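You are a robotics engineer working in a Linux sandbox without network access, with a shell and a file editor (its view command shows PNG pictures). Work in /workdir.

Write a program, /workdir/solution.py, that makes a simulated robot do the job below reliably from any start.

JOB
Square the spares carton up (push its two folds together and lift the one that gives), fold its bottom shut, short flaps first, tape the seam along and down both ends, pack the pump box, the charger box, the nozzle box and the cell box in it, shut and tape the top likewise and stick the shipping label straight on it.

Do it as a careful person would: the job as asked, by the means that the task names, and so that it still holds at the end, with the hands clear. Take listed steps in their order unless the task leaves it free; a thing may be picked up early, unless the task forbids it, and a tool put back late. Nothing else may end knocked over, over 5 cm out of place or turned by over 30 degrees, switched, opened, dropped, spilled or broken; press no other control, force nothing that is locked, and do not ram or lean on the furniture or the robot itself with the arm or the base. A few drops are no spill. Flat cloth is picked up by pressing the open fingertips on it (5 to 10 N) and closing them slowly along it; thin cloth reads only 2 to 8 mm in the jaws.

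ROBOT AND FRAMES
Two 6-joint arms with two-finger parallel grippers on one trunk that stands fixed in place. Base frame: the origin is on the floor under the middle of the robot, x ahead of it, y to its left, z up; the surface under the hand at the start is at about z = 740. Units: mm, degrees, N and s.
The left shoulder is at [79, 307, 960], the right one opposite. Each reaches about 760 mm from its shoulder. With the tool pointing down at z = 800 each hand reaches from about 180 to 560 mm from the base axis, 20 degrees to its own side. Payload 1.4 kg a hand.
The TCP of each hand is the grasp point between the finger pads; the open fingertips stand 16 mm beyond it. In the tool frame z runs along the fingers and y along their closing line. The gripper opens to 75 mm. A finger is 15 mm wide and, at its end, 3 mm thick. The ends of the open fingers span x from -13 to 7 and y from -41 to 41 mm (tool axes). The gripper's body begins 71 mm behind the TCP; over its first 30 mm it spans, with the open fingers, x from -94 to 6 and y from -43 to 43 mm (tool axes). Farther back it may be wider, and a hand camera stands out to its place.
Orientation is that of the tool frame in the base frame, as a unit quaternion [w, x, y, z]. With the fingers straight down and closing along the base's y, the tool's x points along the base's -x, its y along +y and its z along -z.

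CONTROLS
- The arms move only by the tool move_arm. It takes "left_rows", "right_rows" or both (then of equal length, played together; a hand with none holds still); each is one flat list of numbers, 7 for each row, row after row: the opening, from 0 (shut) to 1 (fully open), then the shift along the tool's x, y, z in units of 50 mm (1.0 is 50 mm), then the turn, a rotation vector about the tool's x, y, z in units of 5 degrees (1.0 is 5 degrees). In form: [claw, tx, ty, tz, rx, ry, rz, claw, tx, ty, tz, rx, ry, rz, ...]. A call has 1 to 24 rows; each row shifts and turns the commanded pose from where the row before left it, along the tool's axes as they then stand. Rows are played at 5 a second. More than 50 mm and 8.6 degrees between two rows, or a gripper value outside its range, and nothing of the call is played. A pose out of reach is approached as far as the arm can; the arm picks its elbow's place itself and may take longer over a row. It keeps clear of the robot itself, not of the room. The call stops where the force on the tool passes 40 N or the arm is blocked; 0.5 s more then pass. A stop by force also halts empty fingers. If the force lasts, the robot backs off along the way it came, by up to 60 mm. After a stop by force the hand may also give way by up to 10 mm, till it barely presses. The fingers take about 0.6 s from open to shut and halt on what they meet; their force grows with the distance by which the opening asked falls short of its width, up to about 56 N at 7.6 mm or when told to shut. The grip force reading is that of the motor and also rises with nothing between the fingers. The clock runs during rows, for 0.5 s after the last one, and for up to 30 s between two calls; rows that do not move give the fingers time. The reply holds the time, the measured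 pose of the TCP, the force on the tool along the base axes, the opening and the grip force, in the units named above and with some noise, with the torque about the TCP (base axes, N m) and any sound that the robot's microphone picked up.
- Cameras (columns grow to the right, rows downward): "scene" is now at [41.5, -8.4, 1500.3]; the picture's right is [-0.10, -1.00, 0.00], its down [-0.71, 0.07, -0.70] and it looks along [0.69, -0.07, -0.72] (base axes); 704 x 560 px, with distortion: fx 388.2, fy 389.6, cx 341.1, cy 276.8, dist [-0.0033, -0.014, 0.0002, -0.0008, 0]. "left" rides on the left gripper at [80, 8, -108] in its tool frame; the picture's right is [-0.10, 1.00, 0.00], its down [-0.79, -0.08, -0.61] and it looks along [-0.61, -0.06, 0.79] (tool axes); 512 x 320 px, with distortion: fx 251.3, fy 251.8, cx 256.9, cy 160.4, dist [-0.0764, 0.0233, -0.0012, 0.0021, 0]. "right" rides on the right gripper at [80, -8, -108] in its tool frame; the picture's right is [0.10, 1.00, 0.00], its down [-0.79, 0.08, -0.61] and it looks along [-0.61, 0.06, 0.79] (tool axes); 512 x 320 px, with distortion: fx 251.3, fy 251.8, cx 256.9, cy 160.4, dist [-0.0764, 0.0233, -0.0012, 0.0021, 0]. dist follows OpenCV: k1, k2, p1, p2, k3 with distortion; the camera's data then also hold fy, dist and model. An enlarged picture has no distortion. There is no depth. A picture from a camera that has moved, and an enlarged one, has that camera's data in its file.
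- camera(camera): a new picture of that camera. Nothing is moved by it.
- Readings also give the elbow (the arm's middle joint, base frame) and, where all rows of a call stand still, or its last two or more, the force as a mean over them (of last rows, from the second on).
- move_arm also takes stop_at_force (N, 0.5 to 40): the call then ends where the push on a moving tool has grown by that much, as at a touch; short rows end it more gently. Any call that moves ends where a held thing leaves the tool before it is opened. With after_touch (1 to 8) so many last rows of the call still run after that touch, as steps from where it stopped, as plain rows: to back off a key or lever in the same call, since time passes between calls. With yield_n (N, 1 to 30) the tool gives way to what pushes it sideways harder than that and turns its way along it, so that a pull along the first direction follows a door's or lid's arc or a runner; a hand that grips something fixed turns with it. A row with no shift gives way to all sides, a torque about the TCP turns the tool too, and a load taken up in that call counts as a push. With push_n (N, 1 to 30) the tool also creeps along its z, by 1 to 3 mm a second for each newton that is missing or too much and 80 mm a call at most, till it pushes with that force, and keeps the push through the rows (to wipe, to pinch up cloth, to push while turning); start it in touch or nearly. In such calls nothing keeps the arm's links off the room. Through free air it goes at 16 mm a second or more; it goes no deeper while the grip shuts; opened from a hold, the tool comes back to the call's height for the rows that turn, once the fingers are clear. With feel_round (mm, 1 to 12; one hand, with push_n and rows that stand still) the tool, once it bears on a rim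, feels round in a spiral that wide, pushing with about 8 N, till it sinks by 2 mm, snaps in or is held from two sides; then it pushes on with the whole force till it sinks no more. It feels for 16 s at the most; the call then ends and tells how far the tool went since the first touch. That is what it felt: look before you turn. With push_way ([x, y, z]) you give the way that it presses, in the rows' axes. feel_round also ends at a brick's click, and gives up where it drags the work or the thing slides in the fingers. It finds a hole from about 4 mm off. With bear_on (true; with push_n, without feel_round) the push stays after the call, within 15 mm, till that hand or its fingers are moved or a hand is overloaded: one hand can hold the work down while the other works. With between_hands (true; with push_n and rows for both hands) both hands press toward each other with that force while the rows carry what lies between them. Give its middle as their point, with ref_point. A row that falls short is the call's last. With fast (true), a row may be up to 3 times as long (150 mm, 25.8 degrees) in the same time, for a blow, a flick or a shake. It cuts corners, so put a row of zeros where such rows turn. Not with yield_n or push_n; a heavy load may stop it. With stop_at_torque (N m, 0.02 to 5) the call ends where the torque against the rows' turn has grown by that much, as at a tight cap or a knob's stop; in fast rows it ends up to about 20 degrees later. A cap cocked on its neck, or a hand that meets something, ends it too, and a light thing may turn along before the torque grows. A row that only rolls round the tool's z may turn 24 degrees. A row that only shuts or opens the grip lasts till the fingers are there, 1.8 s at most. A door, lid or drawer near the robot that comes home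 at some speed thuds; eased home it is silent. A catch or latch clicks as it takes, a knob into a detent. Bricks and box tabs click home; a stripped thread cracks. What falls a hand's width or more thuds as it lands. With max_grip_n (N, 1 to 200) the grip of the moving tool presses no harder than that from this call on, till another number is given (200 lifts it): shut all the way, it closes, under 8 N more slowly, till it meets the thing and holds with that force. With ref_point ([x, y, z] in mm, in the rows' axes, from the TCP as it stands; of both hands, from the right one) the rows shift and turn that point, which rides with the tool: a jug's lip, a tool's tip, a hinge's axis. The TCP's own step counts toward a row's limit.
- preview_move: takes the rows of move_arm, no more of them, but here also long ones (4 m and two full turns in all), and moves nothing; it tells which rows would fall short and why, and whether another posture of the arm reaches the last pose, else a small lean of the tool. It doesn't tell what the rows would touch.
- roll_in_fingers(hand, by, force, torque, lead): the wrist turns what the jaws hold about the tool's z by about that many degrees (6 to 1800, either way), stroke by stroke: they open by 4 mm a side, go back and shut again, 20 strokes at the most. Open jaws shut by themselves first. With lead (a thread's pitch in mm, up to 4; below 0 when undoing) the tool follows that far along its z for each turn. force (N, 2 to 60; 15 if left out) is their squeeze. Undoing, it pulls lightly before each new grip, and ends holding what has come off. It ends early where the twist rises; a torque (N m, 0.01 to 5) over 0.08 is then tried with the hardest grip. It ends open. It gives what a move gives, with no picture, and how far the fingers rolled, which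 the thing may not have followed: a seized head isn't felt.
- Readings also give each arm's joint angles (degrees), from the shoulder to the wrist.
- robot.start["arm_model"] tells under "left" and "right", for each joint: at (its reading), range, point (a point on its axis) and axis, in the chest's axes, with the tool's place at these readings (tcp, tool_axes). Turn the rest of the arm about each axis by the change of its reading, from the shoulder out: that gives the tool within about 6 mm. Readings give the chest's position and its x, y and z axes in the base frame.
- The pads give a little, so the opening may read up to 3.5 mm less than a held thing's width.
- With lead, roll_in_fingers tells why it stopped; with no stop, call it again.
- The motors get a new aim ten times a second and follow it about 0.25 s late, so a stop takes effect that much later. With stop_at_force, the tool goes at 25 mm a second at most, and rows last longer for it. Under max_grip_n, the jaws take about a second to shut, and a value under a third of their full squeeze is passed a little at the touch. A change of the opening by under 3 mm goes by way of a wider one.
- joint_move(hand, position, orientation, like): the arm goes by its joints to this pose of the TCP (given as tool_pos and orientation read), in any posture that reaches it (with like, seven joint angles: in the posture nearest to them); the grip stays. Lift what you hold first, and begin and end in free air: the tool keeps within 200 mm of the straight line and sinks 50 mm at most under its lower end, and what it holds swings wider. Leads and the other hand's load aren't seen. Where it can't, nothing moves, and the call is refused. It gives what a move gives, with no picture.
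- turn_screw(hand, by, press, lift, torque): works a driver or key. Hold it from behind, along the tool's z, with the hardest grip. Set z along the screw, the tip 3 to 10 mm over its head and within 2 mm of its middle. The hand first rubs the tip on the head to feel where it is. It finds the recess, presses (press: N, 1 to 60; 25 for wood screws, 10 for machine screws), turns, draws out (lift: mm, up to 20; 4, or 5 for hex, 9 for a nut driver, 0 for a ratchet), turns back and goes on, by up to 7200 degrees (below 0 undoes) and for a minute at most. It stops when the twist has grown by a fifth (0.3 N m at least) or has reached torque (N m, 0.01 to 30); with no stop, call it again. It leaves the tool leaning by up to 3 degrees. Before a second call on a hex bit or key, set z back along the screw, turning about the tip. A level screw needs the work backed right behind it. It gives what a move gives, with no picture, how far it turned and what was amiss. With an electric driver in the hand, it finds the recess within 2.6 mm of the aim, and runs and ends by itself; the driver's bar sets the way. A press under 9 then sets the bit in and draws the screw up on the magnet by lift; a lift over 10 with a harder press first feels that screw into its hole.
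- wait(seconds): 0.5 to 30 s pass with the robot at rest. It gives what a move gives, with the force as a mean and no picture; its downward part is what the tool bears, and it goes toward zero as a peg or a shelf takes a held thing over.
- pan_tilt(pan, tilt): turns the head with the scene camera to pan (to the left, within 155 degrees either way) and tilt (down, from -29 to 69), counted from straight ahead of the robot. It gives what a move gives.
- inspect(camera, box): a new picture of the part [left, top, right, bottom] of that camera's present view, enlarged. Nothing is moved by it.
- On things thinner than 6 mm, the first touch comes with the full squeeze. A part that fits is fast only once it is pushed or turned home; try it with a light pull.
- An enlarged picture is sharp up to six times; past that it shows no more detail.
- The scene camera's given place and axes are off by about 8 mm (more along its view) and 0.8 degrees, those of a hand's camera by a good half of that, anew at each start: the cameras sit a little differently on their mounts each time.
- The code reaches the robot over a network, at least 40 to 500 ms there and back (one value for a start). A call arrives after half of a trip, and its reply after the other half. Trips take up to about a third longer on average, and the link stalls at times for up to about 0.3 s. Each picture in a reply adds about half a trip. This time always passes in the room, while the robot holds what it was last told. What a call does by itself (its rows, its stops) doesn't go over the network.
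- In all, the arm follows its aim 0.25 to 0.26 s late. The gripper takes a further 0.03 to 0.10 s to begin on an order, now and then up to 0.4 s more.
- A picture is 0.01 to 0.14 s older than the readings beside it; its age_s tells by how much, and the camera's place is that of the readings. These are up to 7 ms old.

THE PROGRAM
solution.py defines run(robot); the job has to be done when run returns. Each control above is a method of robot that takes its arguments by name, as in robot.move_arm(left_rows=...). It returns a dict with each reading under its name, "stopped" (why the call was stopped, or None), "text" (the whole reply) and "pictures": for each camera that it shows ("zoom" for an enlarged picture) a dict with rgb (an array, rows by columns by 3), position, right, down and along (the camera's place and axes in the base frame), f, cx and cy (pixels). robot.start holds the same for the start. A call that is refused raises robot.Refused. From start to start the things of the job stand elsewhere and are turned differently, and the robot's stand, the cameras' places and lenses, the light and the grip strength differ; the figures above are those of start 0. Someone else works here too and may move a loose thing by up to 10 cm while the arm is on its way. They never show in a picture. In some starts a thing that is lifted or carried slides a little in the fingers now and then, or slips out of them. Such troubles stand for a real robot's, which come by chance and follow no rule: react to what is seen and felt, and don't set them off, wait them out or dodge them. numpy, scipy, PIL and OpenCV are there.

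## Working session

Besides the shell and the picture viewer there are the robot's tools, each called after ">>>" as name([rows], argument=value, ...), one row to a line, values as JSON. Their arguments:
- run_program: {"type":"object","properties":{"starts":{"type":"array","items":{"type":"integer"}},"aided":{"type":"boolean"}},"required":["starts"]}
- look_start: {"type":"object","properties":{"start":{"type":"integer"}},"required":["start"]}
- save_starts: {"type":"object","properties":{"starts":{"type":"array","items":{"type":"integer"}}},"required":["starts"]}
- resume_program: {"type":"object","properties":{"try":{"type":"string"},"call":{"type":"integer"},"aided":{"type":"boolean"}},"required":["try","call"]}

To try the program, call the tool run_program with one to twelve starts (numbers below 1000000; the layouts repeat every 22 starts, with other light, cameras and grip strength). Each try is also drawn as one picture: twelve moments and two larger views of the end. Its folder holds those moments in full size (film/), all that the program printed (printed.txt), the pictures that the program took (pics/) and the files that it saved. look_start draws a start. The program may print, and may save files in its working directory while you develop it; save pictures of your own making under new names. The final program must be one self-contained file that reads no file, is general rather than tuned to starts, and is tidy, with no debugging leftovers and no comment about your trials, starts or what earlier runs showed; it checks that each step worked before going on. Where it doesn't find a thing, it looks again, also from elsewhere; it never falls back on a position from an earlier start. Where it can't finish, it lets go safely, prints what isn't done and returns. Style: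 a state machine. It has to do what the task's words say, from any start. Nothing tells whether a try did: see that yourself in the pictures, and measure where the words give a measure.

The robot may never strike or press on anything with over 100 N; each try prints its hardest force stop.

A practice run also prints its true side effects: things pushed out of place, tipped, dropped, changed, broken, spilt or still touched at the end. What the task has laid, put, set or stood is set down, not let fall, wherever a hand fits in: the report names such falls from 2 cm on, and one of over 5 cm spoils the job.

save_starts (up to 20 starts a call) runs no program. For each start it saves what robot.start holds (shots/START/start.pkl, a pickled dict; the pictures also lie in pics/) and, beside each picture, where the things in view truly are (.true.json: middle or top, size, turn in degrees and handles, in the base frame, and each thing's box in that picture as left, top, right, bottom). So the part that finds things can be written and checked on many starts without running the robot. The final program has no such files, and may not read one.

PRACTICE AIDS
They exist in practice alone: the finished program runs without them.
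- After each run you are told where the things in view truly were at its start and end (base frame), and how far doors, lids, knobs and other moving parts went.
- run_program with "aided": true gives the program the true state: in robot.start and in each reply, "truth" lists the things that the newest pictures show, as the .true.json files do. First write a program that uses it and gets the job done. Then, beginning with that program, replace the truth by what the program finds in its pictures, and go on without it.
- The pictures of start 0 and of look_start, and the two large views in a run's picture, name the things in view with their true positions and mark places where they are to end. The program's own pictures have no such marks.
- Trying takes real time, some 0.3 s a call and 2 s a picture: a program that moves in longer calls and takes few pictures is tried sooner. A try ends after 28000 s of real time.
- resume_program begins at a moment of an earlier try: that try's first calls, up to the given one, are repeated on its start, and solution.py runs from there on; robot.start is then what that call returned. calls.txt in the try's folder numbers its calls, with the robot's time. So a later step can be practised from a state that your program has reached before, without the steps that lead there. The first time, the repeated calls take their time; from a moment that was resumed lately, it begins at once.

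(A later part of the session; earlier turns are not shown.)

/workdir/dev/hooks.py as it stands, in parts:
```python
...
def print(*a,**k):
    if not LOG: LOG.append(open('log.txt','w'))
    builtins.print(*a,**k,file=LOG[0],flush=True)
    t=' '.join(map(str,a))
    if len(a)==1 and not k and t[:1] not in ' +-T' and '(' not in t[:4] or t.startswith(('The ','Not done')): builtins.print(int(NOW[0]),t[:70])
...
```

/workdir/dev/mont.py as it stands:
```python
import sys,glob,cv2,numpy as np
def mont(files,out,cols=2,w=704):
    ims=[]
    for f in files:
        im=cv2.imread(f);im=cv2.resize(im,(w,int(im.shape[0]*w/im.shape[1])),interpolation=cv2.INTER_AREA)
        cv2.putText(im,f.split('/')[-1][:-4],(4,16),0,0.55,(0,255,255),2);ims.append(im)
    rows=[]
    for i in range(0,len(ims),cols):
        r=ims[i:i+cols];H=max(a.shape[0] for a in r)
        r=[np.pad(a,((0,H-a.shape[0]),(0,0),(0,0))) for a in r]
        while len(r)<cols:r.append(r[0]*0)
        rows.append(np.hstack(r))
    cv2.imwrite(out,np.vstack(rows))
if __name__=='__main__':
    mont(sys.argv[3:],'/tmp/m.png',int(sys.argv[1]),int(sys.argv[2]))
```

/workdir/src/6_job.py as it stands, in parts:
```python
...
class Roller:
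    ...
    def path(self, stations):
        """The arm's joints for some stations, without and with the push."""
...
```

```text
truly, at the start (base frame, mm): spares carton middle [475.0, -200.0, 742.0], turned -90.0 degrees; pump box middle [365.0, 12.0, 757.0], turned -88.0 degrees; spares carton inside top [430.0, -200.0, 828.0], turned -90.0 degrees; charger box middle [526.0, -37.0, 757.0], turned -163.0 degrees; nozzle box middle [481.0, 88.0, 754.0], turned 75.0 degrees; cell box middle [428.0, -34.0, 751.0], turned -80.0 degrees; shipping label middle [715.0, 10.0, 815.0], turned -90.0 degrees; spares carton front bottom flap middle [381.0, -200.0, 742.0], turned to 0.0 degrees (shut 90.0, open 0.0); spares carton left bottom flap middle [385.0, -165.0, 749.0], turned to 0.0 degrees (shut 90.0, open 0.0); spares carton back bottom flap middle [381.0, -370.0, 752.0], turned to 0.0 degrees (shut 90.0, open 0.0); folded teal t-shirt middle [357.0, 346.0, 769.0], turned -89.0 degrees; folded teal t-shirt middle [365.0, 337.0, 749.0], turned -91.0 degrees; spares carton left wall middle [475.0, -165.0, 749.0], turned to 2.0 degrees (shut 90.0, open 0.0); spares carton back wall middle [475.0, -370.0, 752.0], turned to 178.0 degrees (shut 90.0, open 0.0); spares carton left top flap middle [565.0, -165.0, 749.0], turned to 0.0 degrees (shut 90.0, open 0.0); spares carton front top flap middle [569.0, -200.0, 742.0], turned to 0.0 degrees (shut 90.0, open 0.0)
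truly, at the end (base frame, mm): spares carton middle [485.0, -198.0, 792.0], turned -57.0 degrees; pump box middle [467.0, -208.0, 764.0], turned -57.0 degrees; spares carton inside top [412.0, -245.0, 748.0], turned -57.0 degrees; charger box middle [359.0, -275.0, 764.0], turned 123.0 degrees; nozzle box middle [414.0, -242.0, 757.0], turned 121.0 degrees; cell box middle [414.0, -241.0, 782.0], turned -59.0 degrees; shipping label middle [451.0, -228.0, 845.0], turned -147.0 degrees; folded teal t-shirt middle [357.0, 346.0, 769.0], turned -89.0 degrees; folded teal t-shirt middle [365.0, 337.0, 749.0], turned -91.0 degrees
truly, parts that move: spares carton front bottom flap turns from 90 (shut) to 0 (open) degrees: 0 at the start, 0 to 90.4 on the way, 90 at the end; spares carton left bottom flap turns from 90 (shut) to 0 (open) degrees: 0 at the start, 0 to 156.6 on the way, 89.7 at the end; spares carton back bottom flap turns from 90 (shut) to 0 (open) degrees: 0 at the start, 0 to 90.4 on the way, 90 at the end; spares carton left wall turns from 90 (shut) to 0 (open) degrees: 2 at the start, 2 to 135 on the way, 91.4 at the end; spares carton back wall turns from 90 (shut) to 0 (open) degrees: 178 at the start, 45 to 178 on the way, 88.6 at the end; spares carton left top flap turns from 90 (shut) to 0 (open) degrees: 0 at the start, 0 to 156 on the way, 93.5 at the end; spares carton front top flap turns from 90 (shut) to 0 (open) degrees: 0 at the start, 0 to 90.3 on the way, 90.3 at the end; spares carton back top flap turns from 90 (shut) to 0 (open) degrees: 0 at the start, -2.1 to 90.4 on the way, 90 at the end
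pop_open: the charger is in the way
raise_walls: the pump is in the way
The job is done.

start 1015: the program ran to its end; ended at 2210 s after 1111 calls; force stops 0; side effects: none; picture: runs/111_start1015/film.png
truly, at the start (base frame, mm): spares carton middle [475.0, -200.0, 742.0], turned -90.0 degrees; pump box middle [365.0, 12.0, 757.0], turned -88.0 degrees; spares carton inside top [430.0, -200.0, 828.0], turned -90.0 degrees; charger box middle [609.0, 28.0, 757.0], turned 12.0 degrees; nozzle box middle [499.0, 85.0, 754.0], turned 136.0 degrees; cell box middle [581.0, 108.0, 751.0], turned 103.0 degrees; shipping label middle [715.0, 10.0, 815.0], turned -90.0 degrees; spares carton left bottom flap middle [385.0, -165.0, 749.0], turned to 0.0 degrees (shut 90.0, open 0.0); spares carton front bottom flap middle [381.0, -200.0, 742.0], turned to 0.0 degrees (shut 90.0, open 0.0); folded teal t-shirt middle [357.0, 346.0, 769.0], turned -89.0 degrees; spares carton left wall middle [475.0, -165.0, 749.0], turned to 2.0 degrees (shut 90.0, open 0.0); folded teal t-shirt middle [365.0, 337.0, 749.0], turned -91.0 degrees; spares carton back bottom flap middle [381.0, -370.0, 752.0], turned to 0.0 degrees (shut 90.0, open 0.0); spares carton left top flap middle [565.0, -165.0, 749.0], turned to 0.0 degrees (shut 90.0, open 0.0); spares carton back wall middle [475.0, -370.0, 752.0], turned to 178.0 degrees (shut 90.0, open 0.0); spares carton front top flap middle [569.0, -200.0, 742.0], turned to 0.0 degrees (shut 90.0, open 0.0)
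truly, at the end (base frame, mm): spares carton middle [498.0, -101.0, 792.0], turned -55.0 degrees; pump box middle [482.0, -114.0, 764.0], turned 125.0 degrees; charger box middle [380.0, -185.0, 764.0], turned -56.0 degrees; nozzle box middle [432.0, -146.0, 757.0], turned 124.0 degrees; cell box middle [433.0, -147.0, 782.0], turned -56.0 degrees; shipping label middle [466.0, -131.0, 845.0], turned -145.0 degrees; folded teal t-shirt middle [357.0, 346.0, 769.0], turned -89.0 degrees; folded teal t-shirt middle [365.0, 337.0, 749.0], turned -91.0 degrees
truly, parts that move: spares carton left bottom flap turns from 90 (shut) to 0 (open) degrees: 0 at the start, 0 to 158.7 on the way, 89.7 at the end; spares carton front bottom flap turns from 90 (shut) to 0 (open) degrees: 0 at the start, 0 to 90.3 on the way, 90 at the end; spares carton left wall turns from 90 (shut) to 0 (open) degrees: 2 at the start, 2 to 135 on the way, 91.2 at the end; spares carton back bottom flap turns from 90 (shut) to 0 (open) degrees: 0 at the start, -0.1 to 90.3 on the way, 90 at the end; spares carton left top flap turns from 90 (shut) to 0 (open) degrees: 0 at the start, 0 to 157.6 on the way, 91.2 at the end; spares carton back wall turns from 90 (shut) to 0 (open) degrees: 178 at the start, 45 to 178 on the way, 88.8 at the end; spares carton front top flap turns from 90 (shut) to 0 (open) degrees: 0 at the start, -0.1 to 90.4 on the way, 90.3 at the end; spares carton back top flap turns from 90 (shut) to 0 (open) degrees: 0 at the start, -1.6 to 90.4 on the way, 89.9 at the end
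raise_walls: the pump is in the way
The job is done.

start 1016: the program ran to its end; ended at 2218 s after 1034 calls; force stops 0; side effects: none; picture: runs/111_start1016/film.png
truly, at the start (base frame, mm): pump box middle [272.0, 39.0, 757.0], turned -68.0 degrees; spares carton inside top [302.0, -169.0, 828.0], turned -79.0 degrees; charger box middle [419.0, 122.0, 757.0], turned -94.0 degrees; nozzle box middle [417.0, 27.0, 754.0], turned 23.0 degrees; cell box middle [304.0, 132.0, 751.0], turned 8.0 degrees; shipping label middle [610.0, 112.0, 815.0], turned -112.0 degrees; folded teal t-shirt middle [257.0, 396.0, 769.0], turned -89.0 degrees; folded teal t-shirt middle [265.0, 387.0, 749.0], turned -91.0 degrees; spares carton left bottom flap middle [251.0, -143.0, 749.0], turned to 0.0 degrees (shut 90.0, open 0.0); spares carton left wall middle [339.0, -127.0, 749.0], turned to 2.0 degrees (shut 90.0, open 0.0); spares carton front bottom flap middle [254.0, -178.0, 742.0], turned to 0.0 degrees (shut 90.0, open 0.0); spares carton left top flap middle [428.0, -110.0, 749.0], turned to 0.0 degrees (shut 90.0, open 0.0); spares carton front top flap middle [438.0, -144.0, 742.0], turned to 0.0 degrees (shut 90.0, open 0.0); spares carton back bottom flap middle [285.0, -345.0, 752.0], turned to 0.0 degrees (shut 90.0, open 0.0); spares carton back wall middle [377.0, -328.0, 752.0], turned to 178.0 degrees (shut 90.0, open 0.0); spares carton back top flap middle [469.0, -311.0, 752.0], turned to 0.0 degrees (shut 90.0, open 0.0)
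truly, at the end (base frame, mm): spares carton middle [425.0, -129.0, 792.0], turned -65.0 degrees; pump box middle [406.0, -140.0, 764.0], turned -65.0 degrees; charger box middle [293.0, -189.0, 764.0], turned -65.0 degrees; nozzle box middle [353.0, -163.0, 757.0], turned -65.0 degrees; cell box middle [350.0, -159.0, 782.0], turned 115.0 degrees; shipping label middle [386.0, -152.0, 845.0], turned -155.0 degrees; folded teal t-shirt middle [257.0, 396.0, 769.0], turned -89.0 degrees; folded teal t-shirt middle [265.0, 387.0, 749.0], turned -91.0 degrees; red tape gun middle [449.0, -531.0, 769.0], turned -3.0 degrees
truly, parts that move: spares carton left bottom flap turns from 90 (shut) to 0 (open) degrees: 0 at the start, 0 to 156.1 on the way, 89.7 at the end; spares carton left wall turns from 90 (shut) to 0 (open) degrees: 2 at the start, 2 to 135 on the way, 89.1 at the end; spares carton front bottom flap turns from 90 (shut) to 0 (open) degrees: 0 at the start, 0 to 90.4 on the way, 90 at the end; spares carton left top flap turns from 90 (shut) to 0 (open) degrees: 0 at the start, 0 to 153.5 on the way, 90 at the end; spares carton front top flap turns from 90 (shut) to 0 (open) degrees: 0 at the start, 0 to 90.3 on the way, 90.3 at the end; spares carton back bottom flap turns from 90 (shut) to 0 (open) degrees: 0 at the start, 0 to 90.4 on the way, 90 at the end; spares carton back wall turns from 90 (shut) to 0 (open) degrees: 178 at the start, 45 to 178 on the way, 90.9 at the end; spares carton back top flap turns from 90 (shut) to 0 (open) degrees: 0 at the start, -0.8 to 90.4 on the way, 89.9 at the end
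pop_open: the gun is in the way
raise_walls: the nozzle is in the way
The job is done.

start 1017: the program ran to its end; ended at 2359 s after 1090 calls; force stops 1, the hardest at 40 N; side effects: none; picture: runs/111_start1017/film.png
truly, at the start (base frame, mm): pump box middle [446.0, 77.0, 757.0], turned -155.0 degrees; spares carton inside top [433.0, -165.0, 828.0], turned -78.0 degrees; charger box middle [613.0, 42.0, 757.0], turned -143.0 degrees; nozzle box middle [620.0, 143.0, 754.0], turned -100.0 degrees; cell box middle [541.0, 159.0, 751.0], turned -22.0 degrees; shipping label middle [789.0, 113.0, 815.0], turned -88.0 degrees; spares carton left bottom flap middle [381.0, -140.0, 749.0], turned to 0.0 degrees (shut 90.0, open 0.0); spares carton front bottom flap middle [385.0, -175.0, 742.0], turned to 0.0 degrees (shut 90.0, open 0.0); folded teal t-shirt middle [407.0, 396.0, 769.0], turned -89.0 degrees; spares carton left wall middle [469.0, -121.0, 749.0], turned to 2.0 degrees (shut 90.0, open 0.0); folded teal t-shirt middle [415.0, 387.0, 749.0], turned -91.0 degrees; spares carton back bottom flap middle [421.0, -341.0, 752.0], turned to 0.0 degrees (shut 90.0, open 0.0); spares carton left top flap middle [557.0, -101.0, 749.0], turned to 0.0 degrees (shut 90.0, open 0.0); spares carton back wall middle [513.0, -321.0, 752.0], turned to 178.0 degrees (shut 90.0, open 0.0); spares carton front top flap middle [568.0, -135.0, 742.0], turned to 0.0 degrees (shut 90.0, open 0.0); spares carton back top flap middle [605.0, -301.0, 752.0], turned to 0.0 degrees (shut 90.0, open 0.0)
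truly, at the end (base frame, mm): spares carton middle [525.0, -95.0, 792.0], turned -50.0 degrees; pump box middle [510.0, -107.0, 764.0], turned 130.0 degrees; charger box middle [414.0, -188.0, 764.0], turned 130.0 degrees; nozzle box middle [462.0, -148.0, 757.0], turned -50.0 degrees; cell box middle [463.0, -146.0, 782.0], turned -49.0 degrees; shipping label middle [492.0, -127.0, 845.0], turned -140.0 degrees; folded teal t-shirt middle [407.0, 396.0, 769.0], turned -89.0 degrees; folded teal t-shirt middle [415.0, 387.0, 749.0], turned -91.0 degrees
truly, parts that move: spares carton left bottom flap turns from 90 (shut) to 0 (open) degrees: 0 at the start, 0 to 156.5 on the way, 89.7 at the end; spares carton front bottom flap turns from 90 (shut) to 0 (open) degrees: 0 at the start, 0 to 90.5 on the way, 90 at the end; spares carton left wall turns from 90 (shut) to 0 (open) degrees: 2 at the start, 2 to 135 on the way, 89.7 at the end; spares carton back bottom flap turns from 90 (shut) to 0 (open) degrees: 0 at the start, 0 to 90.4 on the way, 90 at the end; spares carton left top flap turns from 90 (shut) to 0 (open) degrees: 0 at the start, 0 to 156.2 on the way, 91.7 at the end; spares carton back wall turns from 90 (shut) to 0 (open) degrees: 178 at the start, 45 to 178 on the way, 90.3 at the end; spares carton front top flap turns from 90 (shut) to 0 (open) degrees: 0 at the start, 0 to 90.4 on the way, 90.4 at the end; spares carton back top flap turns from 90 (shut) to 0 (open) degrees: 0 at the start, -1.5 to 90.5 on the way, 90 at the end
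The job is done.

start 1018: the program ran to its end; ended at 2103 s after 1047 calls; force stops 0; side effects: none; picture: runs/111_start1018/film.png
truly, at the start (base frame, mm): spares carton middle [518.0, -122.0, 742.0], turned -94.0 degrees; pump box middle [439.0, 80.0, 757.0], turned 39.0 degrees; spares carton inside top [474.0, -120.0, 828.0], turned -94.0 degrees; charger box middle [633.0, 194.0, 757.0], turned -26.0 degrees; nozzle box middle [587.0, 93.0, 754.0], turned 65.0 degrees; cell box middle [483.0, 203.0, 751.0], turned 35.0 degrees; shipping label middle [745.0, 181.0, 815.0], turned -97.0 degrees; spares carton front bottom flap middle [425.0, -116.0, 742.0], turned to 0.0 degrees (shut 90.0, open 0.0); spares carton left bottom flap middle [431.0, -82.0, 749.0], turned to 0.0 degrees (shut 90.0, open 0.0); spares carton back bottom flap middle [414.0, -286.0, 752.0], turned to 0.0 degrees (shut 90.0, open 0.0); spares carton left wall middle [521.0, -87.0, 749.0], turned to 2.0 degrees (shut 90.0, open 0.0); spares carton back wall middle [508.0, -292.0, 752.0], turned to 178.0 degrees (shut 90.0, open 0.0); folded teal t-shirt middle [407.0, 446.0, 769.0], turned -89.0 degrees; folded teal t-shirt middle [415.0, 437.0, 749.0], turned -91.0 degrees; spares carton front top flap middle [612.0, -128.0, 742.0], turned to 0.0 degrees (shut 90.0, open 0.0); spares carton left top flap middle [610.0, -93.0, 749.0], turned to 0.0 degrees (shut 90.0, open 0.0)
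truly, at the end (base frame, mm): spares carton middle [516.0, -96.0, 792.0], turned -50.0 degrees; pump box middle [502.0, -110.0, 764.0], turned -50.0 degrees; spares carton inside top [450.0, -152.0, 748.0], turned -50.0 degrees; charger box middle [410.0, -193.0, 764.0], turned -48.0 degrees; nozzle box middle [456.0, -148.0, 757.0], turned -50.0 degrees; cell box middle [457.0, -146.0, 782.0], turned -50.0 degrees; shipping label middle [487.0, -127.0, 845.0], turned -139.0 degrees; folded teal t-shirt middle [407.0, 446.0, 769.0], turned -89.0 degrees; folded teal t-shirt middle [415.0, 437.0, 749.0], turned -91.0 degrees
truly, parts that move: spares carton front bottom flap turns from 90 (shut) to 0 (open) degrees: 0 at the start, 0 to 90.4 on the way, 90 at the end; spares carton left bottom flap turns from 90 (shut) to 0 (open) degrees: 0 at the start, 0 to 150.3 on the way, 89.7 at the end; spares carton back bottom flap turns from 90 (shut) to 0 (open) degrees: 0 at the start, 0 to 90.3 on the way, 89.9 at the end; spares carton left wall turns from 90 (shut) to 0 (open) degrees: 2 at the start, 2 to 135 on the way, 89.9 at the end; spares carton back wall turns from 90 (shut) to 0 (open) degrees: 178 at the start, 45 to 178 on the way, 90.1 at the end; spares carton front top flap turns from 90 (shut) to 0 (open) degrees: 0 at the start, -0.3 to 90.3 on the way, 90.2 at the end; spares carton left top flap turns from 90 (shut) to 0 (open) degrees: 0 at the start, 0 to 154.4 on the way, 90 at the end; spares carton back top flap turns from 90 (shut) to 0 (open) degrees: 0 at the start, -2.3 to 90.3 on the way, 89.8 at the end
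The job is done.

start 1019: the program ran to its end; ended at 2104 s after 1037 calls; force stops 0; side effects: none; picture: runs/111_start1019/film.png
truly, at the start (base frame, mm): spares carton middle [485.0, -156.0, 742.0], turned -90.0 degrees; pump box middle [362.0, 126.0, 757.0], turned -85.0 degrees; spares carton inside top [440.0, -156.0, 828.0], turned -90.0 degrees; charger box middle [546.0, 121.0, 757.0], turned 160.0 degrees; nozzle box middle [429.0, 11.0, 754.0], turned 168.0 degrees; cell box middle [443.0, 107.0, 751.0], turned 118.0 degrees; shipping label middle [703.0, 136.0, 815.0], turned -119.0 degrees; folded teal t-shirt middle [357.0, 396.0, 769.0], turned -89.0 degrees; folded teal t-shirt middle [365.0, 387.0, 749.0], turned -91.0 degrees; spares carton left bottom flap middle [395.0, -121.0, 749.0], turned to 0.0 degrees (shut 90.0, open 0.0); spares carton front bottom flap middle [391.0, -156.0, 742.0], turned to 0.0 degrees (shut 90.0, open 0.0); spares carton left wall middle [485.0, -121.0, 749.0], turned to 2.0 degrees (shut 90.0, open 0.0); spares carton back bottom flap middle [391.0, -326.0, 752.0], turned to 0.0 degrees (shut 90.0, open 0.0); spares carton left top flap middle [575.0, -121.0, 749.0], turned to 0.0 degrees (shut 90.0, open 0.0); spares carton back wall middle [485.0, -326.0, 752.0], turned to 178.0 degrees (shut 90.0, open 0.0); spares carton front top flap middle [579.0, -156.0, 742.0], turned to 0.0 degrees (shut 90.0, open 0.0)
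truly, at the end (base frame, mm): spares carton middle [470.0, -141.0, 792.0], turned -56.0 degrees; pump box middle [454.0, -155.0, 764.0], turned -58.0 degrees; charger box middle [352.0, -222.0, 764.0], turned 124.0 degrees; nozzle box middle [404.0, -189.0, 757.0], turned 124.0 degrees; cell box middle [404.0, -194.0, 782.0], turned 124.0 degrees; shipping label middle [438.0, -168.0, 845.0], turned -146.0 degrees; folded teal t-shirt middle [357.0, 396.0, 769.0], turned -89.0 degrees; folded teal t-shirt middle [365.0, 387.0, 749.0], turned -91.0 degrees
truly, parts that move: spares carton left bottom flap turns from 90 (shut) to 0 (open) degrees: 0 at the start, 0 to 154 on the way, 89.7 at the end; spares carton front bottom flap turns from 90 (shut) to 0 (open) degrees: 0 at the start, -2.1 to 90.3 on the way, 90 at the end; spares carton left wall turns from 90 (shut) to 0 (open) degrees: 2 at the start, 2 to 135 on the way, 87.7 at the end; spares carton back bottom flap turns from 90 (shut) to 0 (open) degrees: 0 at the start, -2.7 to 90.3 on the way, 89.9 at the end; spares carton left top flap turns from 90 (shut) to 0 (open) degrees: 0 at the start, 0 to 154.4 on the way, 91 at the end; spares carton back wall turns from 90 (shut) to 0 (open) degrees: 178 at the start, 45 to 178 on the way, 92.3 at the end; spares carton front top flap turns from 90 (shut) to 0 (open) degrees: 0 at the start, 0 to 90.3 on the way, 90.3 at the end; spares carton back top flap turns from 90 (shut) to 0 (open) degrees: 0 at the start, -0.2 to 90.3 on the way, 89.9 at the end
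The job is done.

start 1020: the program ran to its end; ended at 2259 s after 1107 calls; force stops 0; side effects: none; picture: runs/111_start1020/film.png
truly, at the start (base frame, mm): spares carton middle [404.0, -274.0, 742.0], turned -86.0 degrees; pump box middle [347.0, -13.0, 757.0], turned 74.0 degrees; spares carton inside top [360.0, -278.0, 828.0], turned -86.0 degrees; charger box middle [539.0, -60.0, 757.0], turned -71.0 degrees; nozzle box middle [573.0, 29.0, 754.0], turned 173.0 degrees; cell box middle [432.0, -56.0, 751.0], turned 47.0 degrees; shipping label middle [731.0, 32.0, 815.0], turned -89.0 degrees; spares carton left bottom flap middle [312.0, -246.0, 749.0], turned to 0.0 degrees (shut 90.0, open 0.0); spares carton front bottom flap middle [311.0, -282.0, 742.0], turned to 0.0 degrees (shut 90.0, open 0.0); folded teal t-shirt middle [357.0, 296.0, 769.0], turned -89.0 degrees; spares carton left wall middle [401.0, -239.0, 749.0], turned to 2.0 degrees (shut 90.0, open 0.0); folded teal t-shirt middle [365.0, 287.0, 749.0], turned -91.0 degrees; spares carton back bottom flap middle [324.0, -451.0, 752.0], turned to 0.0 degrees (shut 90.0, open 0.0); spares carton back wall middle [417.0, -444.0, 752.0], turned to 178.0 degrees (shut 90.0, open 0.0); spares carton left top flap middle [491.0, -232.0, 749.0], turned to 0.0 degrees (shut 90.0, open 0.0); spares carton front top flap middle [498.0, -267.0, 742.0], turned to 0.0 degrees (shut 90.0, open 0.0)
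truly, at the end (base frame, mm): spares carton middle [488.0, -230.0, 792.0], turned -60.0 degrees; pump box middle [472.0, -246.0, 764.0], turned 119.0 degrees; charger box middle [364.0, -310.0, 764.0], turned 120.0 degrees; nozzle box middle [418.0, -275.0, 757.0], turned -59.0 degrees; cell box middle [420.0, -274.0, 782.0], turned 122.0 degrees; shipping label middle [448.0, -254.0, 845.0], turned -150.0 degrees; spares carton back wall middle [341.0, -323.0, 792.0], turned to 92.1 degrees (shut 90.0, open 0.0); spares carton back top flap middle [378.0, -301.0, 843.0], turned to 89.9 degrees (shut 90.0, open 0.0)
truly, parts that move: spares carton left bottom flap turns from 90 (shut) to 0 (open) degrees: 0 at the start, 0 to 154 on the way, 89.7 at the end; spares carton front bottom flap turns from 90 (shut) to 0 (open) degrees: 0 at the start, 0 to 90.3 on the way, 90 at the end; spares carton left wall turns from 90 (shut) to 0 (open) degrees: 2 at the start, 2 to 135 on the way, 87.9 at the end; spares carton back bottom flap turns from 90 (shut) to 0 (open) degrees: 0 at the start, -0.2 to 90.3 on the way, 90 at the end; spares carton back wall turns from 90 (shut) to 0 (open) degrees: 178 at the start, 45 to 178 on the way, 92.1 at the end; spares carton left top flap turns from 90 (shut) to 0 (open) degrees: 0 at the start, 0 to 150.6 on the way, 92 at the end; spares carton front top flap turns from 90 (shut) to 0 (open) degrees: 0 at the start, -5.1 to 90.3 on the way, 90.3 at the end; spares carton back top flap turns from 90 (shut) to 0 (open) degrees: 0 at the start, -1.6 to 90.3 on the way, 89.9 at the end
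The job is done.

start 1021: the program ran to its end; ended at 2777 s after 1146 calls; force stops 0; side effects: none; picture: runs/111_start1021/film.png
truly, at the start (base frame, mm): spares carton middle [499.0, -205.0, 742.0], turned -95.0 degrees; pump box middle [515.0, -22.0, 757.0], turned -8.0 degrees; spares carton inside top [454.0, -201.0, 828.0], turned -95.0 degrees; charger box middle [648.0, -14.0, 757.0], turned 31.0 degrees; nozzle box middle [414.0, 59.0, 754.0], turned -49.0 degrees; cell box middle [587.0, 92.0, 751.0], turned -128.0 degrees; shipping label middle [773.0, 66.0, 815.0], turned -94.0 degrees; spares carton front bottom flap middle [405.0, -197.0, 742.0], turned to 0.0 degrees (shut 90.0, open 0.0); spares carton left bottom flap middle [412.0, -162.0, 749.0], turned to 0.0 degrees (shut 90.0, open 0.0); spares carton back bottom flap middle [390.0, -366.0, 752.0], turned to 0.0 degrees (shut 90.0, open 0.0); spares carton left wall middle [502.0, -170.0, 749.0], turned to 2.0 degrees (shut 90.0, open 0.0); spares carton back wall middle [484.0, -374.0, 752.0], turned to 178.0 degrees (shut 90.0, open 0.0); folded teal t-shirt middle [407.0, 346.0, 769.0], turned -89.0 degrees; folded teal t-shirt middle [415.0, 337.0, 749.0], turned -91.0 degrees; spares carton left top flap middle [591.0, -178.0, 749.0], turned to 0.0 degrees (shut 90.0, open 0.0); spares carton front top flap middle [592.0, -213.0, 742.0], turned to 0.0 degrees (shut 90.0, open 0.0)
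truly, at the end (base frame, mm): spares carton middle [514.0, -109.0, 792.0], turned -54.0 degrees; pump box middle [497.0, -125.0, 764.0], turned -56.0 degrees; spares carton inside top [443.0, -160.0, 748.0], turned -54.0 degrees; charger box middle [393.0, -194.0, 764.0], turned -55.0 degrees; nozzle box middle [449.0, -159.0, 757.0], turned -54.0 degrees; cell box middle [448.0, -158.0, 782.0], turned -56.0 degrees; shipping label middle [477.0, -138.0, 845.0], turned -144.0 degrees
truly, parts that move: spares carton front bottom flap turns from 90 (shut) to 0 (open) degrees: 0 at the start, 0 to 90.3 on the way, 90 at the end; spares carton left bottom flap turns from 90 (shut) to 0 (open) degrees: 0 at the start, 0 to 152.2 on the way, 89.7 at the end; spares carton back bottom flap turns from 90 (shut) to 0 (open) degrees: 0 at the start, 0 to 90.3 on the way, 89.9 at the end; spares carton left wall turns from 90 (shut) to 0 (open) degrees: 2 at the start, 2 to 135 on the way, 88.3 at the end; spares carton back wall turns from 90 (shut) to 0 (open) degrees: 178 at the start, 45 to 178 on the way, 91.7 at the end; spares carton left top flap turns from 90 (shut) to 0 (open) degrees: 0 at the start, 0 to 148 on the way, 89.9 at the end; spares carton front top flap turns from 90 (shut) to 0 (open) degrees: 0 at the start, -2 to 90.3 on the way, 90.2 at the end; spares carton back top flap turns from 90 (shut) to 0 (open) degrees: 0 at the start, 0 to 90.3 on the way, 89.7 at the end
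raise_walls: the pump is in the way
pack: the nozzle is in the way
pack: the charger is not between the fingers
The job is done.

start 1022: the program ran to its end; ended at 2169 s after 1068 calls; force stops 0; side effects: none; picture: runs/111_start1022/film.png
truly, at the start (base frame, mm): spares carton middle [482.0, -132.0, 742.0], turned -89.0 degrees; pump box middle [433.0, 227.0, 757.0], turned -172.0 degrees; spares carton inside top [437.0, -133.0, 828.0], turned -89.0 degrees; charger box middle [617.0, 149.0, 757.0], turned 107.0 degrees; nozzle box middle [447.0, 84.0, 754.0], turned -84.0 degrees; cell box middle [374.0, 46.0, 751.0], turned -9.0 degrees; shipping label middle [708.0, 193.0, 815.0], turned -88.0 degrees; folded teal t-shirt middle [357.0, 446.0, 769.0], turned -89.0 degrees; spares carton left bottom flap middle [391.0, -98.0, 749.0], turned to 0.0 degrees (shut 90.0, open 0.0); spares carton front bottom flap middle [388.0, -134.0, 742.0], turned to 0.0 degrees (shut 90.0, open 0.0); folded teal t-shirt middle [365.0, 437.0, 749.0], turned -91.0 degrees; spares carton left wall middle [481.0, -97.0, 749.0], turned to 2.0 degrees (shut 90.0, open 0.0); spares carton back bottom flap middle [390.0, -304.0, 752.0], turned to 0.0 degrees (shut 90.0, open 0.0); spares carton back wall middle [484.0, -302.0, 752.0], turned to 178.0 degrees (shut 90.0, open 0.0); spares carton left top flap middle [571.0, -96.0, 749.0], turned to 0.0 degrees (shut 90.0, open 0.0); spares carton front top flap middle [575.0, -131.0, 742.0], turned to 0.0 degrees (shut 90.0, open 0.0)
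truly, at the end (base frame, mm): spares carton middle [502.0, -95.0, 792.0], turned -51.0 degrees; pump box middle [484.0, -107.0, 764.0], turned -53.0 degrees; charger box middle [388.0, -186.0, 764.0], turned -49.0 degrees; nozzle box middle [439.0, -144.0, 757.0], turned -53.0 degrees; cell box middle [438.0, -146.0, 782.0], turned -53.0 degrees; shipping label middle [470.0, -124.0, 845.0], turned -142.0 degrees; folded teal t-shirt middle [357.0, 446.0, 769.0], turned -89.0 degrees; folded teal t-shirt middle [365.0, 437.0, 749.0], turned -91.0 degrees
truly, parts that move: spares carton left bottom flap turns from 90 (shut) to 0 (open) degrees: 0 at the start, 0 to 154.6 on the way, 89.7 at the end; spares carton front bottom flap turns from 90 (shut) to 0 (open) degrees: 0 at the start, 0 to 90.3 on the way, 90 at the end; spares carton left wall turns from 90 (shut) to 0 (open) degrees: 2 at the start, 2 to 135 on the way, 90.3 at the end; spares carton back bottom flap turns from 90 (shut) to 0 (open) degrees: 0 at the start, 0 to 90.3 on the way, 90 at the end; spares carton back wall turns from 90 (shut) to 0 (open) degrees: 178 at the start, 45 to 178 on the way, 89.7 at the end; spares carton left top flap turns from 90 (shut) to 0 (open) degrees: 0 at the start, 0 to 153.1 on the way, 91.1 at the end; spares carton front top flap turns from 90 (shut) to 0 (open) degrees: 0 at the start, 0 to 90.2 on the way, 90.2 at the end; spares carton back top flap turns from 90 (shut) to 0 (open) degrees: 0 at the start, -1.4 to 90.4 on the way, 89.9 at the end
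stand: the nozzle is in the way
The job is done.
```

```bash
cd /workdir; export OMP_NUM_THREADS=1 OPENBLAS_NUM_THREADS=1; ls runs/111_start1012/film; python - <<'EOF'
import glob,os,cv2,numpy as np,sys
sys.path.insert(0,'dev')
from mont import mont
fs=[]
for s in range(1012,1023):
    f=sorted(glob.glob(f'runs/111_start{s}/pics/*_zoom.png'),key=lambda f:int(os.path.basename(f).split('_')[0]))
    g=f'/tmp/e{s}.png';cv2.imwrite(g,cv2.imread(f[-1]));fs.append(g)
mont(fs,'/tmp/m.png',4,480)
EOF
grep -n "" runs/111_start1009/calls.txt | sed -n 480,620p | cut -d: -f2 | tr '\n' ';'
```

```text
00_0s.png
01_46s.png
02_123s.png
03_203s.png
04_397s.png
05_613s.png
06_847s.png
07_1046s.png
08_1433s.png
09_1764s.png
10_2290s.png
11_2526s.png
480 915.6 s inspect;481 915.8 s inspect;482 916.0 s inspect;483 916.2 s inspect;484 916.5 s inspect;485 916.8 s inspect;486 917.1 s inspect;487 917.4 s inspect;488 917.8 s inspect;489 919.4 s pan_tilt;490 920.5 s wait;491 920.6 s camera;492 920.8 s inspect;493 921.1 s inspect;494 921.4 s inspect;495 923.3 s pan_tilt;496 924.4 s wait;497 924.5 s camera;498 924.7 s inspect;499 926.2 s pan_tilt;500 927.3 s wait;501 927.4 s camera;502 927.6 s inspect;503 927.8 s inspect;504 928.0 s inspect;505 928.3 s inspect;506 928.5 s inspect;507 928.8 s inspect;508 929.0 s inspect;509 929.3 s inspect;510 929.5 s inspect;511 929.8 s inspect;512 930.1 s inspect;513 930.4 s inspect;514 931.9 s pan_tilt;515 933.1 s wait;516 933.2 s camera;517 933.4 s inspect;518 935.1 s pan_tilt;519 936.2 s wait;520 936.4 s camera;521 936.5 s inspect;522 938.0 s pan_tilt;523 939.1 s wait;524 939.2 s camera;525 939.4 s inspect;526 939.6 s inspect;527 939.8 s inspect;528 940.1 s inspect;529 940.4 s inspect;530 940.7 s inspect;531 940.9 s inspect;532 941.2 s inspect;533 941.6 s inspect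;534 942.0 s inspect;535 942.3 s inspect;536 942.6 s inspect;537 944.3 s pan_tilt;538 945.4 s wait;539 945.5 s camera;540 945.7 s inspect;541 947.5 s pan_tilt;542 948.6 s wait;543 948.7 s camera;544 948.9 s inspect;545 950.4 s pan_tilt;546 951.5 s wait;547 951.6 s camera;548 951.8 s inspect;549 952.0 s inspect;550 952.2 s inspect;551 952.5 s inspect;552 952.7 s inspect;553 953.0 s inspect;554 953.2 s inspect;555 953.5 s inspect;556 953.8 s inspect;557 954.1 s inspect;558 954.3 s inspect;559 954.6 s inspect;560 956.2 s pan_tilt;561 957.3 s wait;562 957.4 s camera;563 957.6 s inspect;564 959.4 s pan_tilt;565 960.5 s wait;566 960.6 s camera;567 960.8 s inspect;568 962.3 s pan_tilt;569 963.4 s wait;570 963.5 s camera;571 963.7 s inspect;572 963.9 s inspect;573 964.1 s inspect;574 964.4 s inspect;575 964.7 s inspect;576 965.0 s inspect;577 965.2 s inspect;578 965.5 s inspect;579 965.9 s inspect;580 966.2 s inspect;581 966.5 s inspect;582 966.8 s inspect;583 968.4 s pan_tilt;584 969.5 s wait;585 969.6 s camera;586 969.8 s inspect;587 970.1 s inspect;588 970.4 s inspect;589 972.4 s pan_tilt;590 973.5 s wait;591 973.6 s camera;592 973.8 s inspect;593 975.3 s pan_tilt;594 976.4 s wait;595 976.5 s camera;596 976.7 s inspect;597 976.9 s inspect;598 977.1 s inspect;599 977.4 s inspect;600 977.8 s inspect;601 978.1 s inspect;602 978.3 s inspect;603 978.6 s inspect;604 979.0 s inspect;605 979.3 s inspect;606 979.7 s inspect;607 980.0 s inspect;608 981.5 s pan_tilt;609 982.7 s wait;610 982.8 s camera;611 983.0 s inspect;612 984.8 s pan_tilt;613 985.9 s wait;614 986.0 s camera;615 986.2 s inspect;616 987.7 s pan_tilt;617 988.8 s wait;618 988.9 s camera;619 989.1 s inspect;620 989.3 s inspect;
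```

View /tmp/m.png

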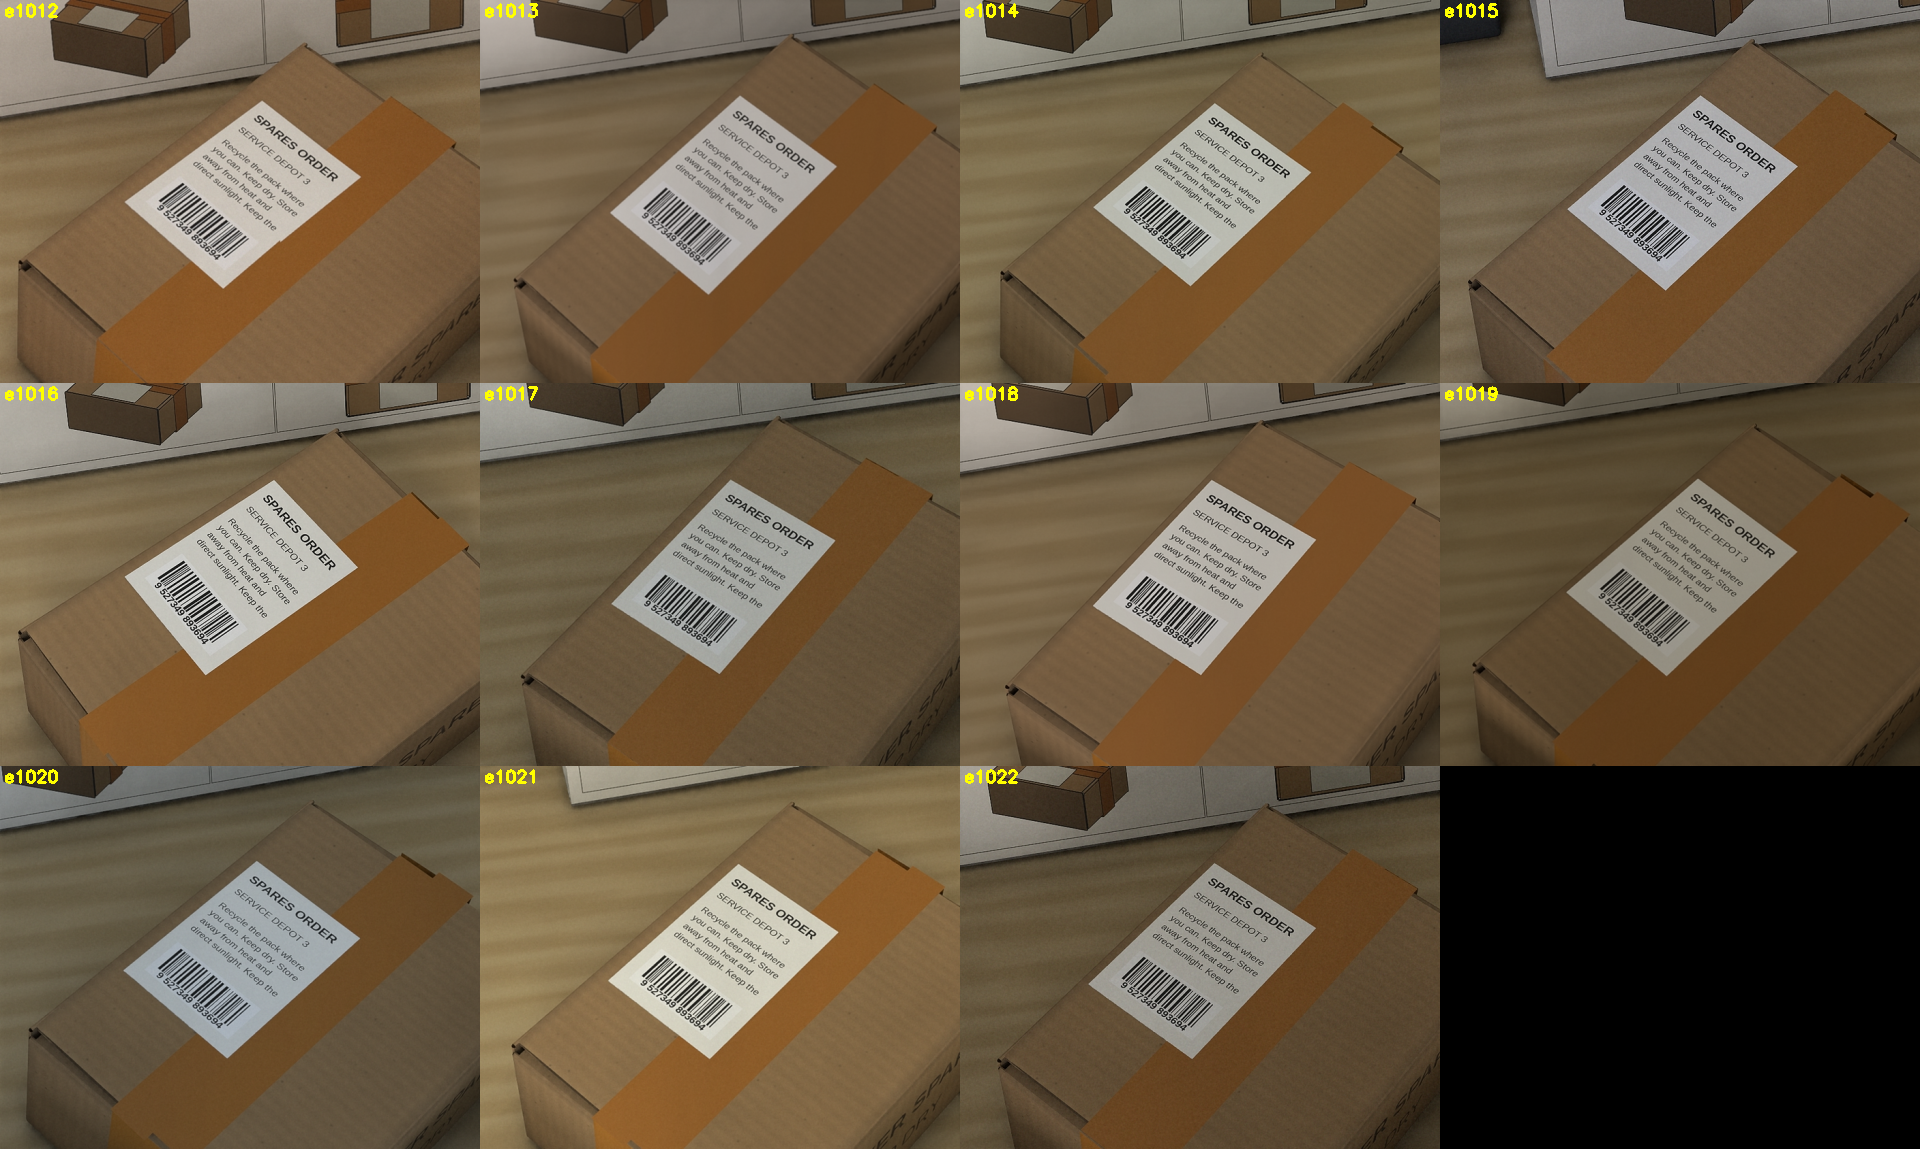

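View /workdir/runs/111_start1009/film.png

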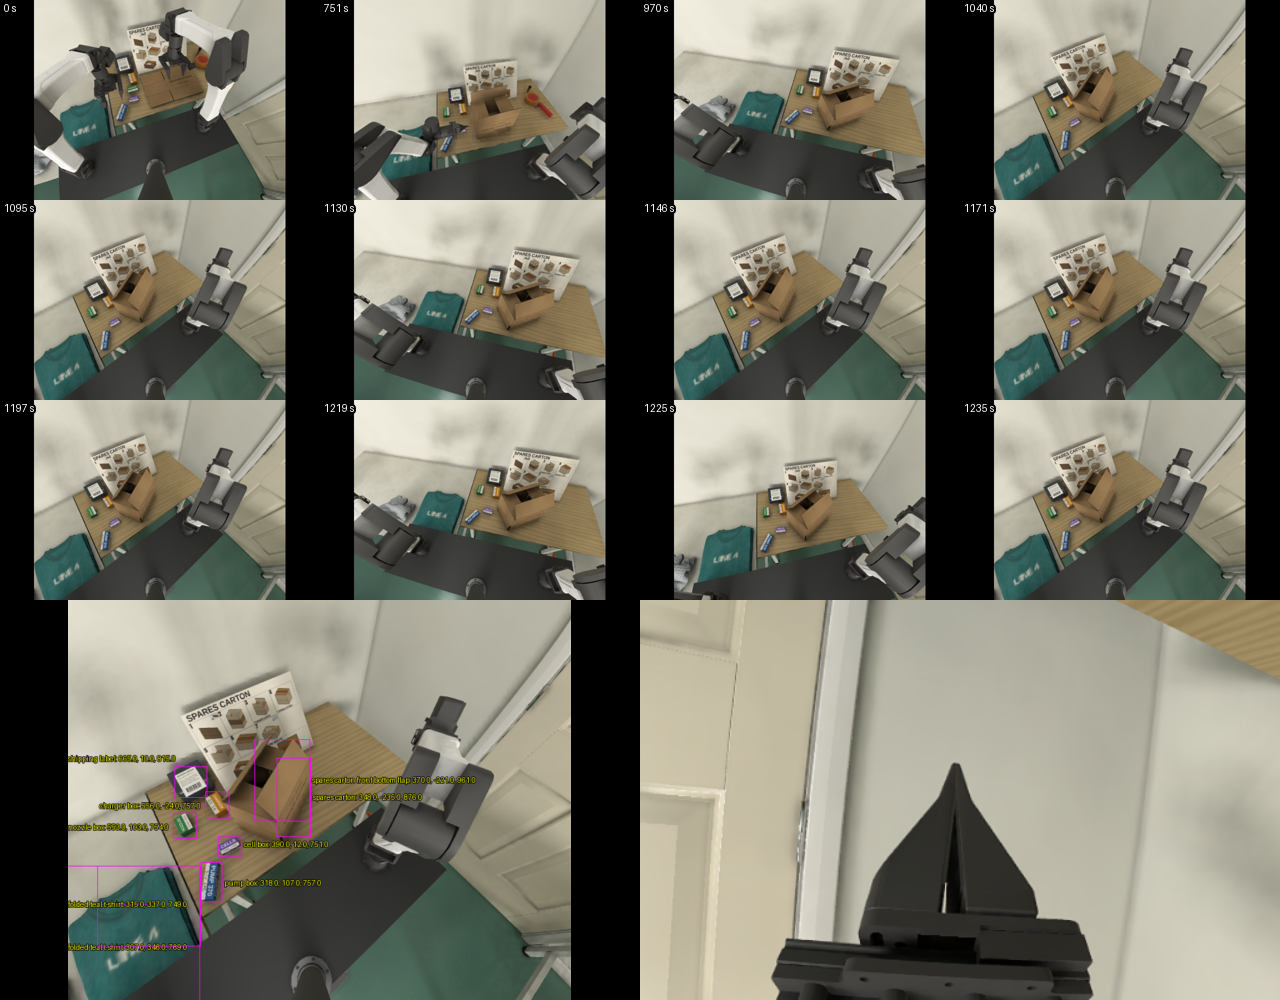

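```bash
cd /workdir; cmp solution.py dev/solution_111.py && echo same; export OMP_NUM_THREADS=1 OPENBLAS_NUM_THREADS=1; sed -n 425,482p runs/111_start1009/calls.txt | tr '\n' ';'; echo; python - <<'EOF'
import glob,os,json
fs=sorted(glob.glob('runs/111_start1009/pics/*.json'),key=lambda f:int(os.path.basename(f).split('_')[0]))
print(len(fs),[os.path.basename(f)[:-5] for f in fs if 400<int(os.path.basename(f).split('_')[0])<520])
print(open(fs[100]).read()[:600])
EOF
python - <<'EOF'
import glob,os,cv2,numpy as np,sys
sys.path.insert(0,'/workdir/dev')
from mont import mont
fs=[]
for s in range(1012,1023):
    f=sorted(glob.glob(f'/workdir/runs/111_start{s}/film/*.png'))[-1]
    im=cv2.imread(f);h,w=im.shape[:2]
    g=f'/tmp/f{s}.png';cv2.imwrite(g,cv2.resize(im[int(h*.15):int(h*.75),int(w*.15):int(w*.9)],None,fx=2,fy=2,interpolation=cv2.INTER_CUBIC));fs.append(g)
mont(fs,'/tmp/m.png',3,640)
EOF
```

```text
same
425 813.0 s move_arm;426 814.5 s move_arm;427 815.7 s move_arm;428 817.7 s move_arm;429 819.3 s move_arm;430 820.8 s move_arm;431 822.2 s move_arm;432 824.4 s move_arm;433 825.8 s move_arm;434 827.2 s move_arm;435 828.7 s move_arm;436 834.3 s wait;437 839.7 s move_arm;438 841.1 s move_arm;439 842.2 s move_arm;440 844.2 s move_arm;441 849.6 s move_arm;442 851.7 s move_arm;443 855.1 s move_arm;444 855.2 s inspect;445 855.4 s inspect;446 857.2 s inspect;447 860.8 s inspect;448 861.0 s inspect;449 866.2 s move_arm;450 866.3 s inspect;451 868.2 s move_arm;452 869.5 s move_arm;453 871.3 s move_arm;454 873.7 s move_arm;455 875.3 s move_arm;456 875.4 s inspect;457 879.2 s move_arm;458 881.0 s move_arm;459 882.8 s move_arm;460 886.8 s move_arm;461 887.0 s inspect;462 887.1 s inspect;463 891.1 s move_arm;464 892.0 s joint_move;465 892.8 s joint_move;466 893.6 s move_arm;467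 893.7 s inspect;468 895.7 s move_arm;469 896.9 s move_arm;470 898.1 s move_arm;471 900.1 s move_arm;472 902.5 s move_arm;473 902.7 s inspect;474 902.9 s inspect;475 909.6 s move_arm;476 910.4 s joint_move;477 912.6 s move_arm;478 915.3 s move_arm;479 915.4 s inspect;480 915.6 s inspect;481 915.8 s inspect;482 916.0 s inspect;
590 ['401_zoom', '404_zoom', '419_zoom', '420_zoom', '422_zoom', '436_zoom', '437_zoom', '438_zoom', '439_zoom', '443_zoom', '445_zoom', '456_zoom', '457_zoom', '460_zoom', '463_zoom', '493_zoom', '494_zoom', '495_zoom', '496_zoom', '497_zoom', '499_zoom', '505_zoom', '511_zoom', '512_zoom', '517_zoom']
{"position": [35.9, -17.3, 1494.1], "right": [-0.2069, -0.9784, 0.0], "down": [-0.7493, 0.1585, -0.643], "along": [0.6291, -0.1331, -0.7658], "f": 919.1, "cx": 134.3, "cy": 157.5, "age_s": 0.034}
```

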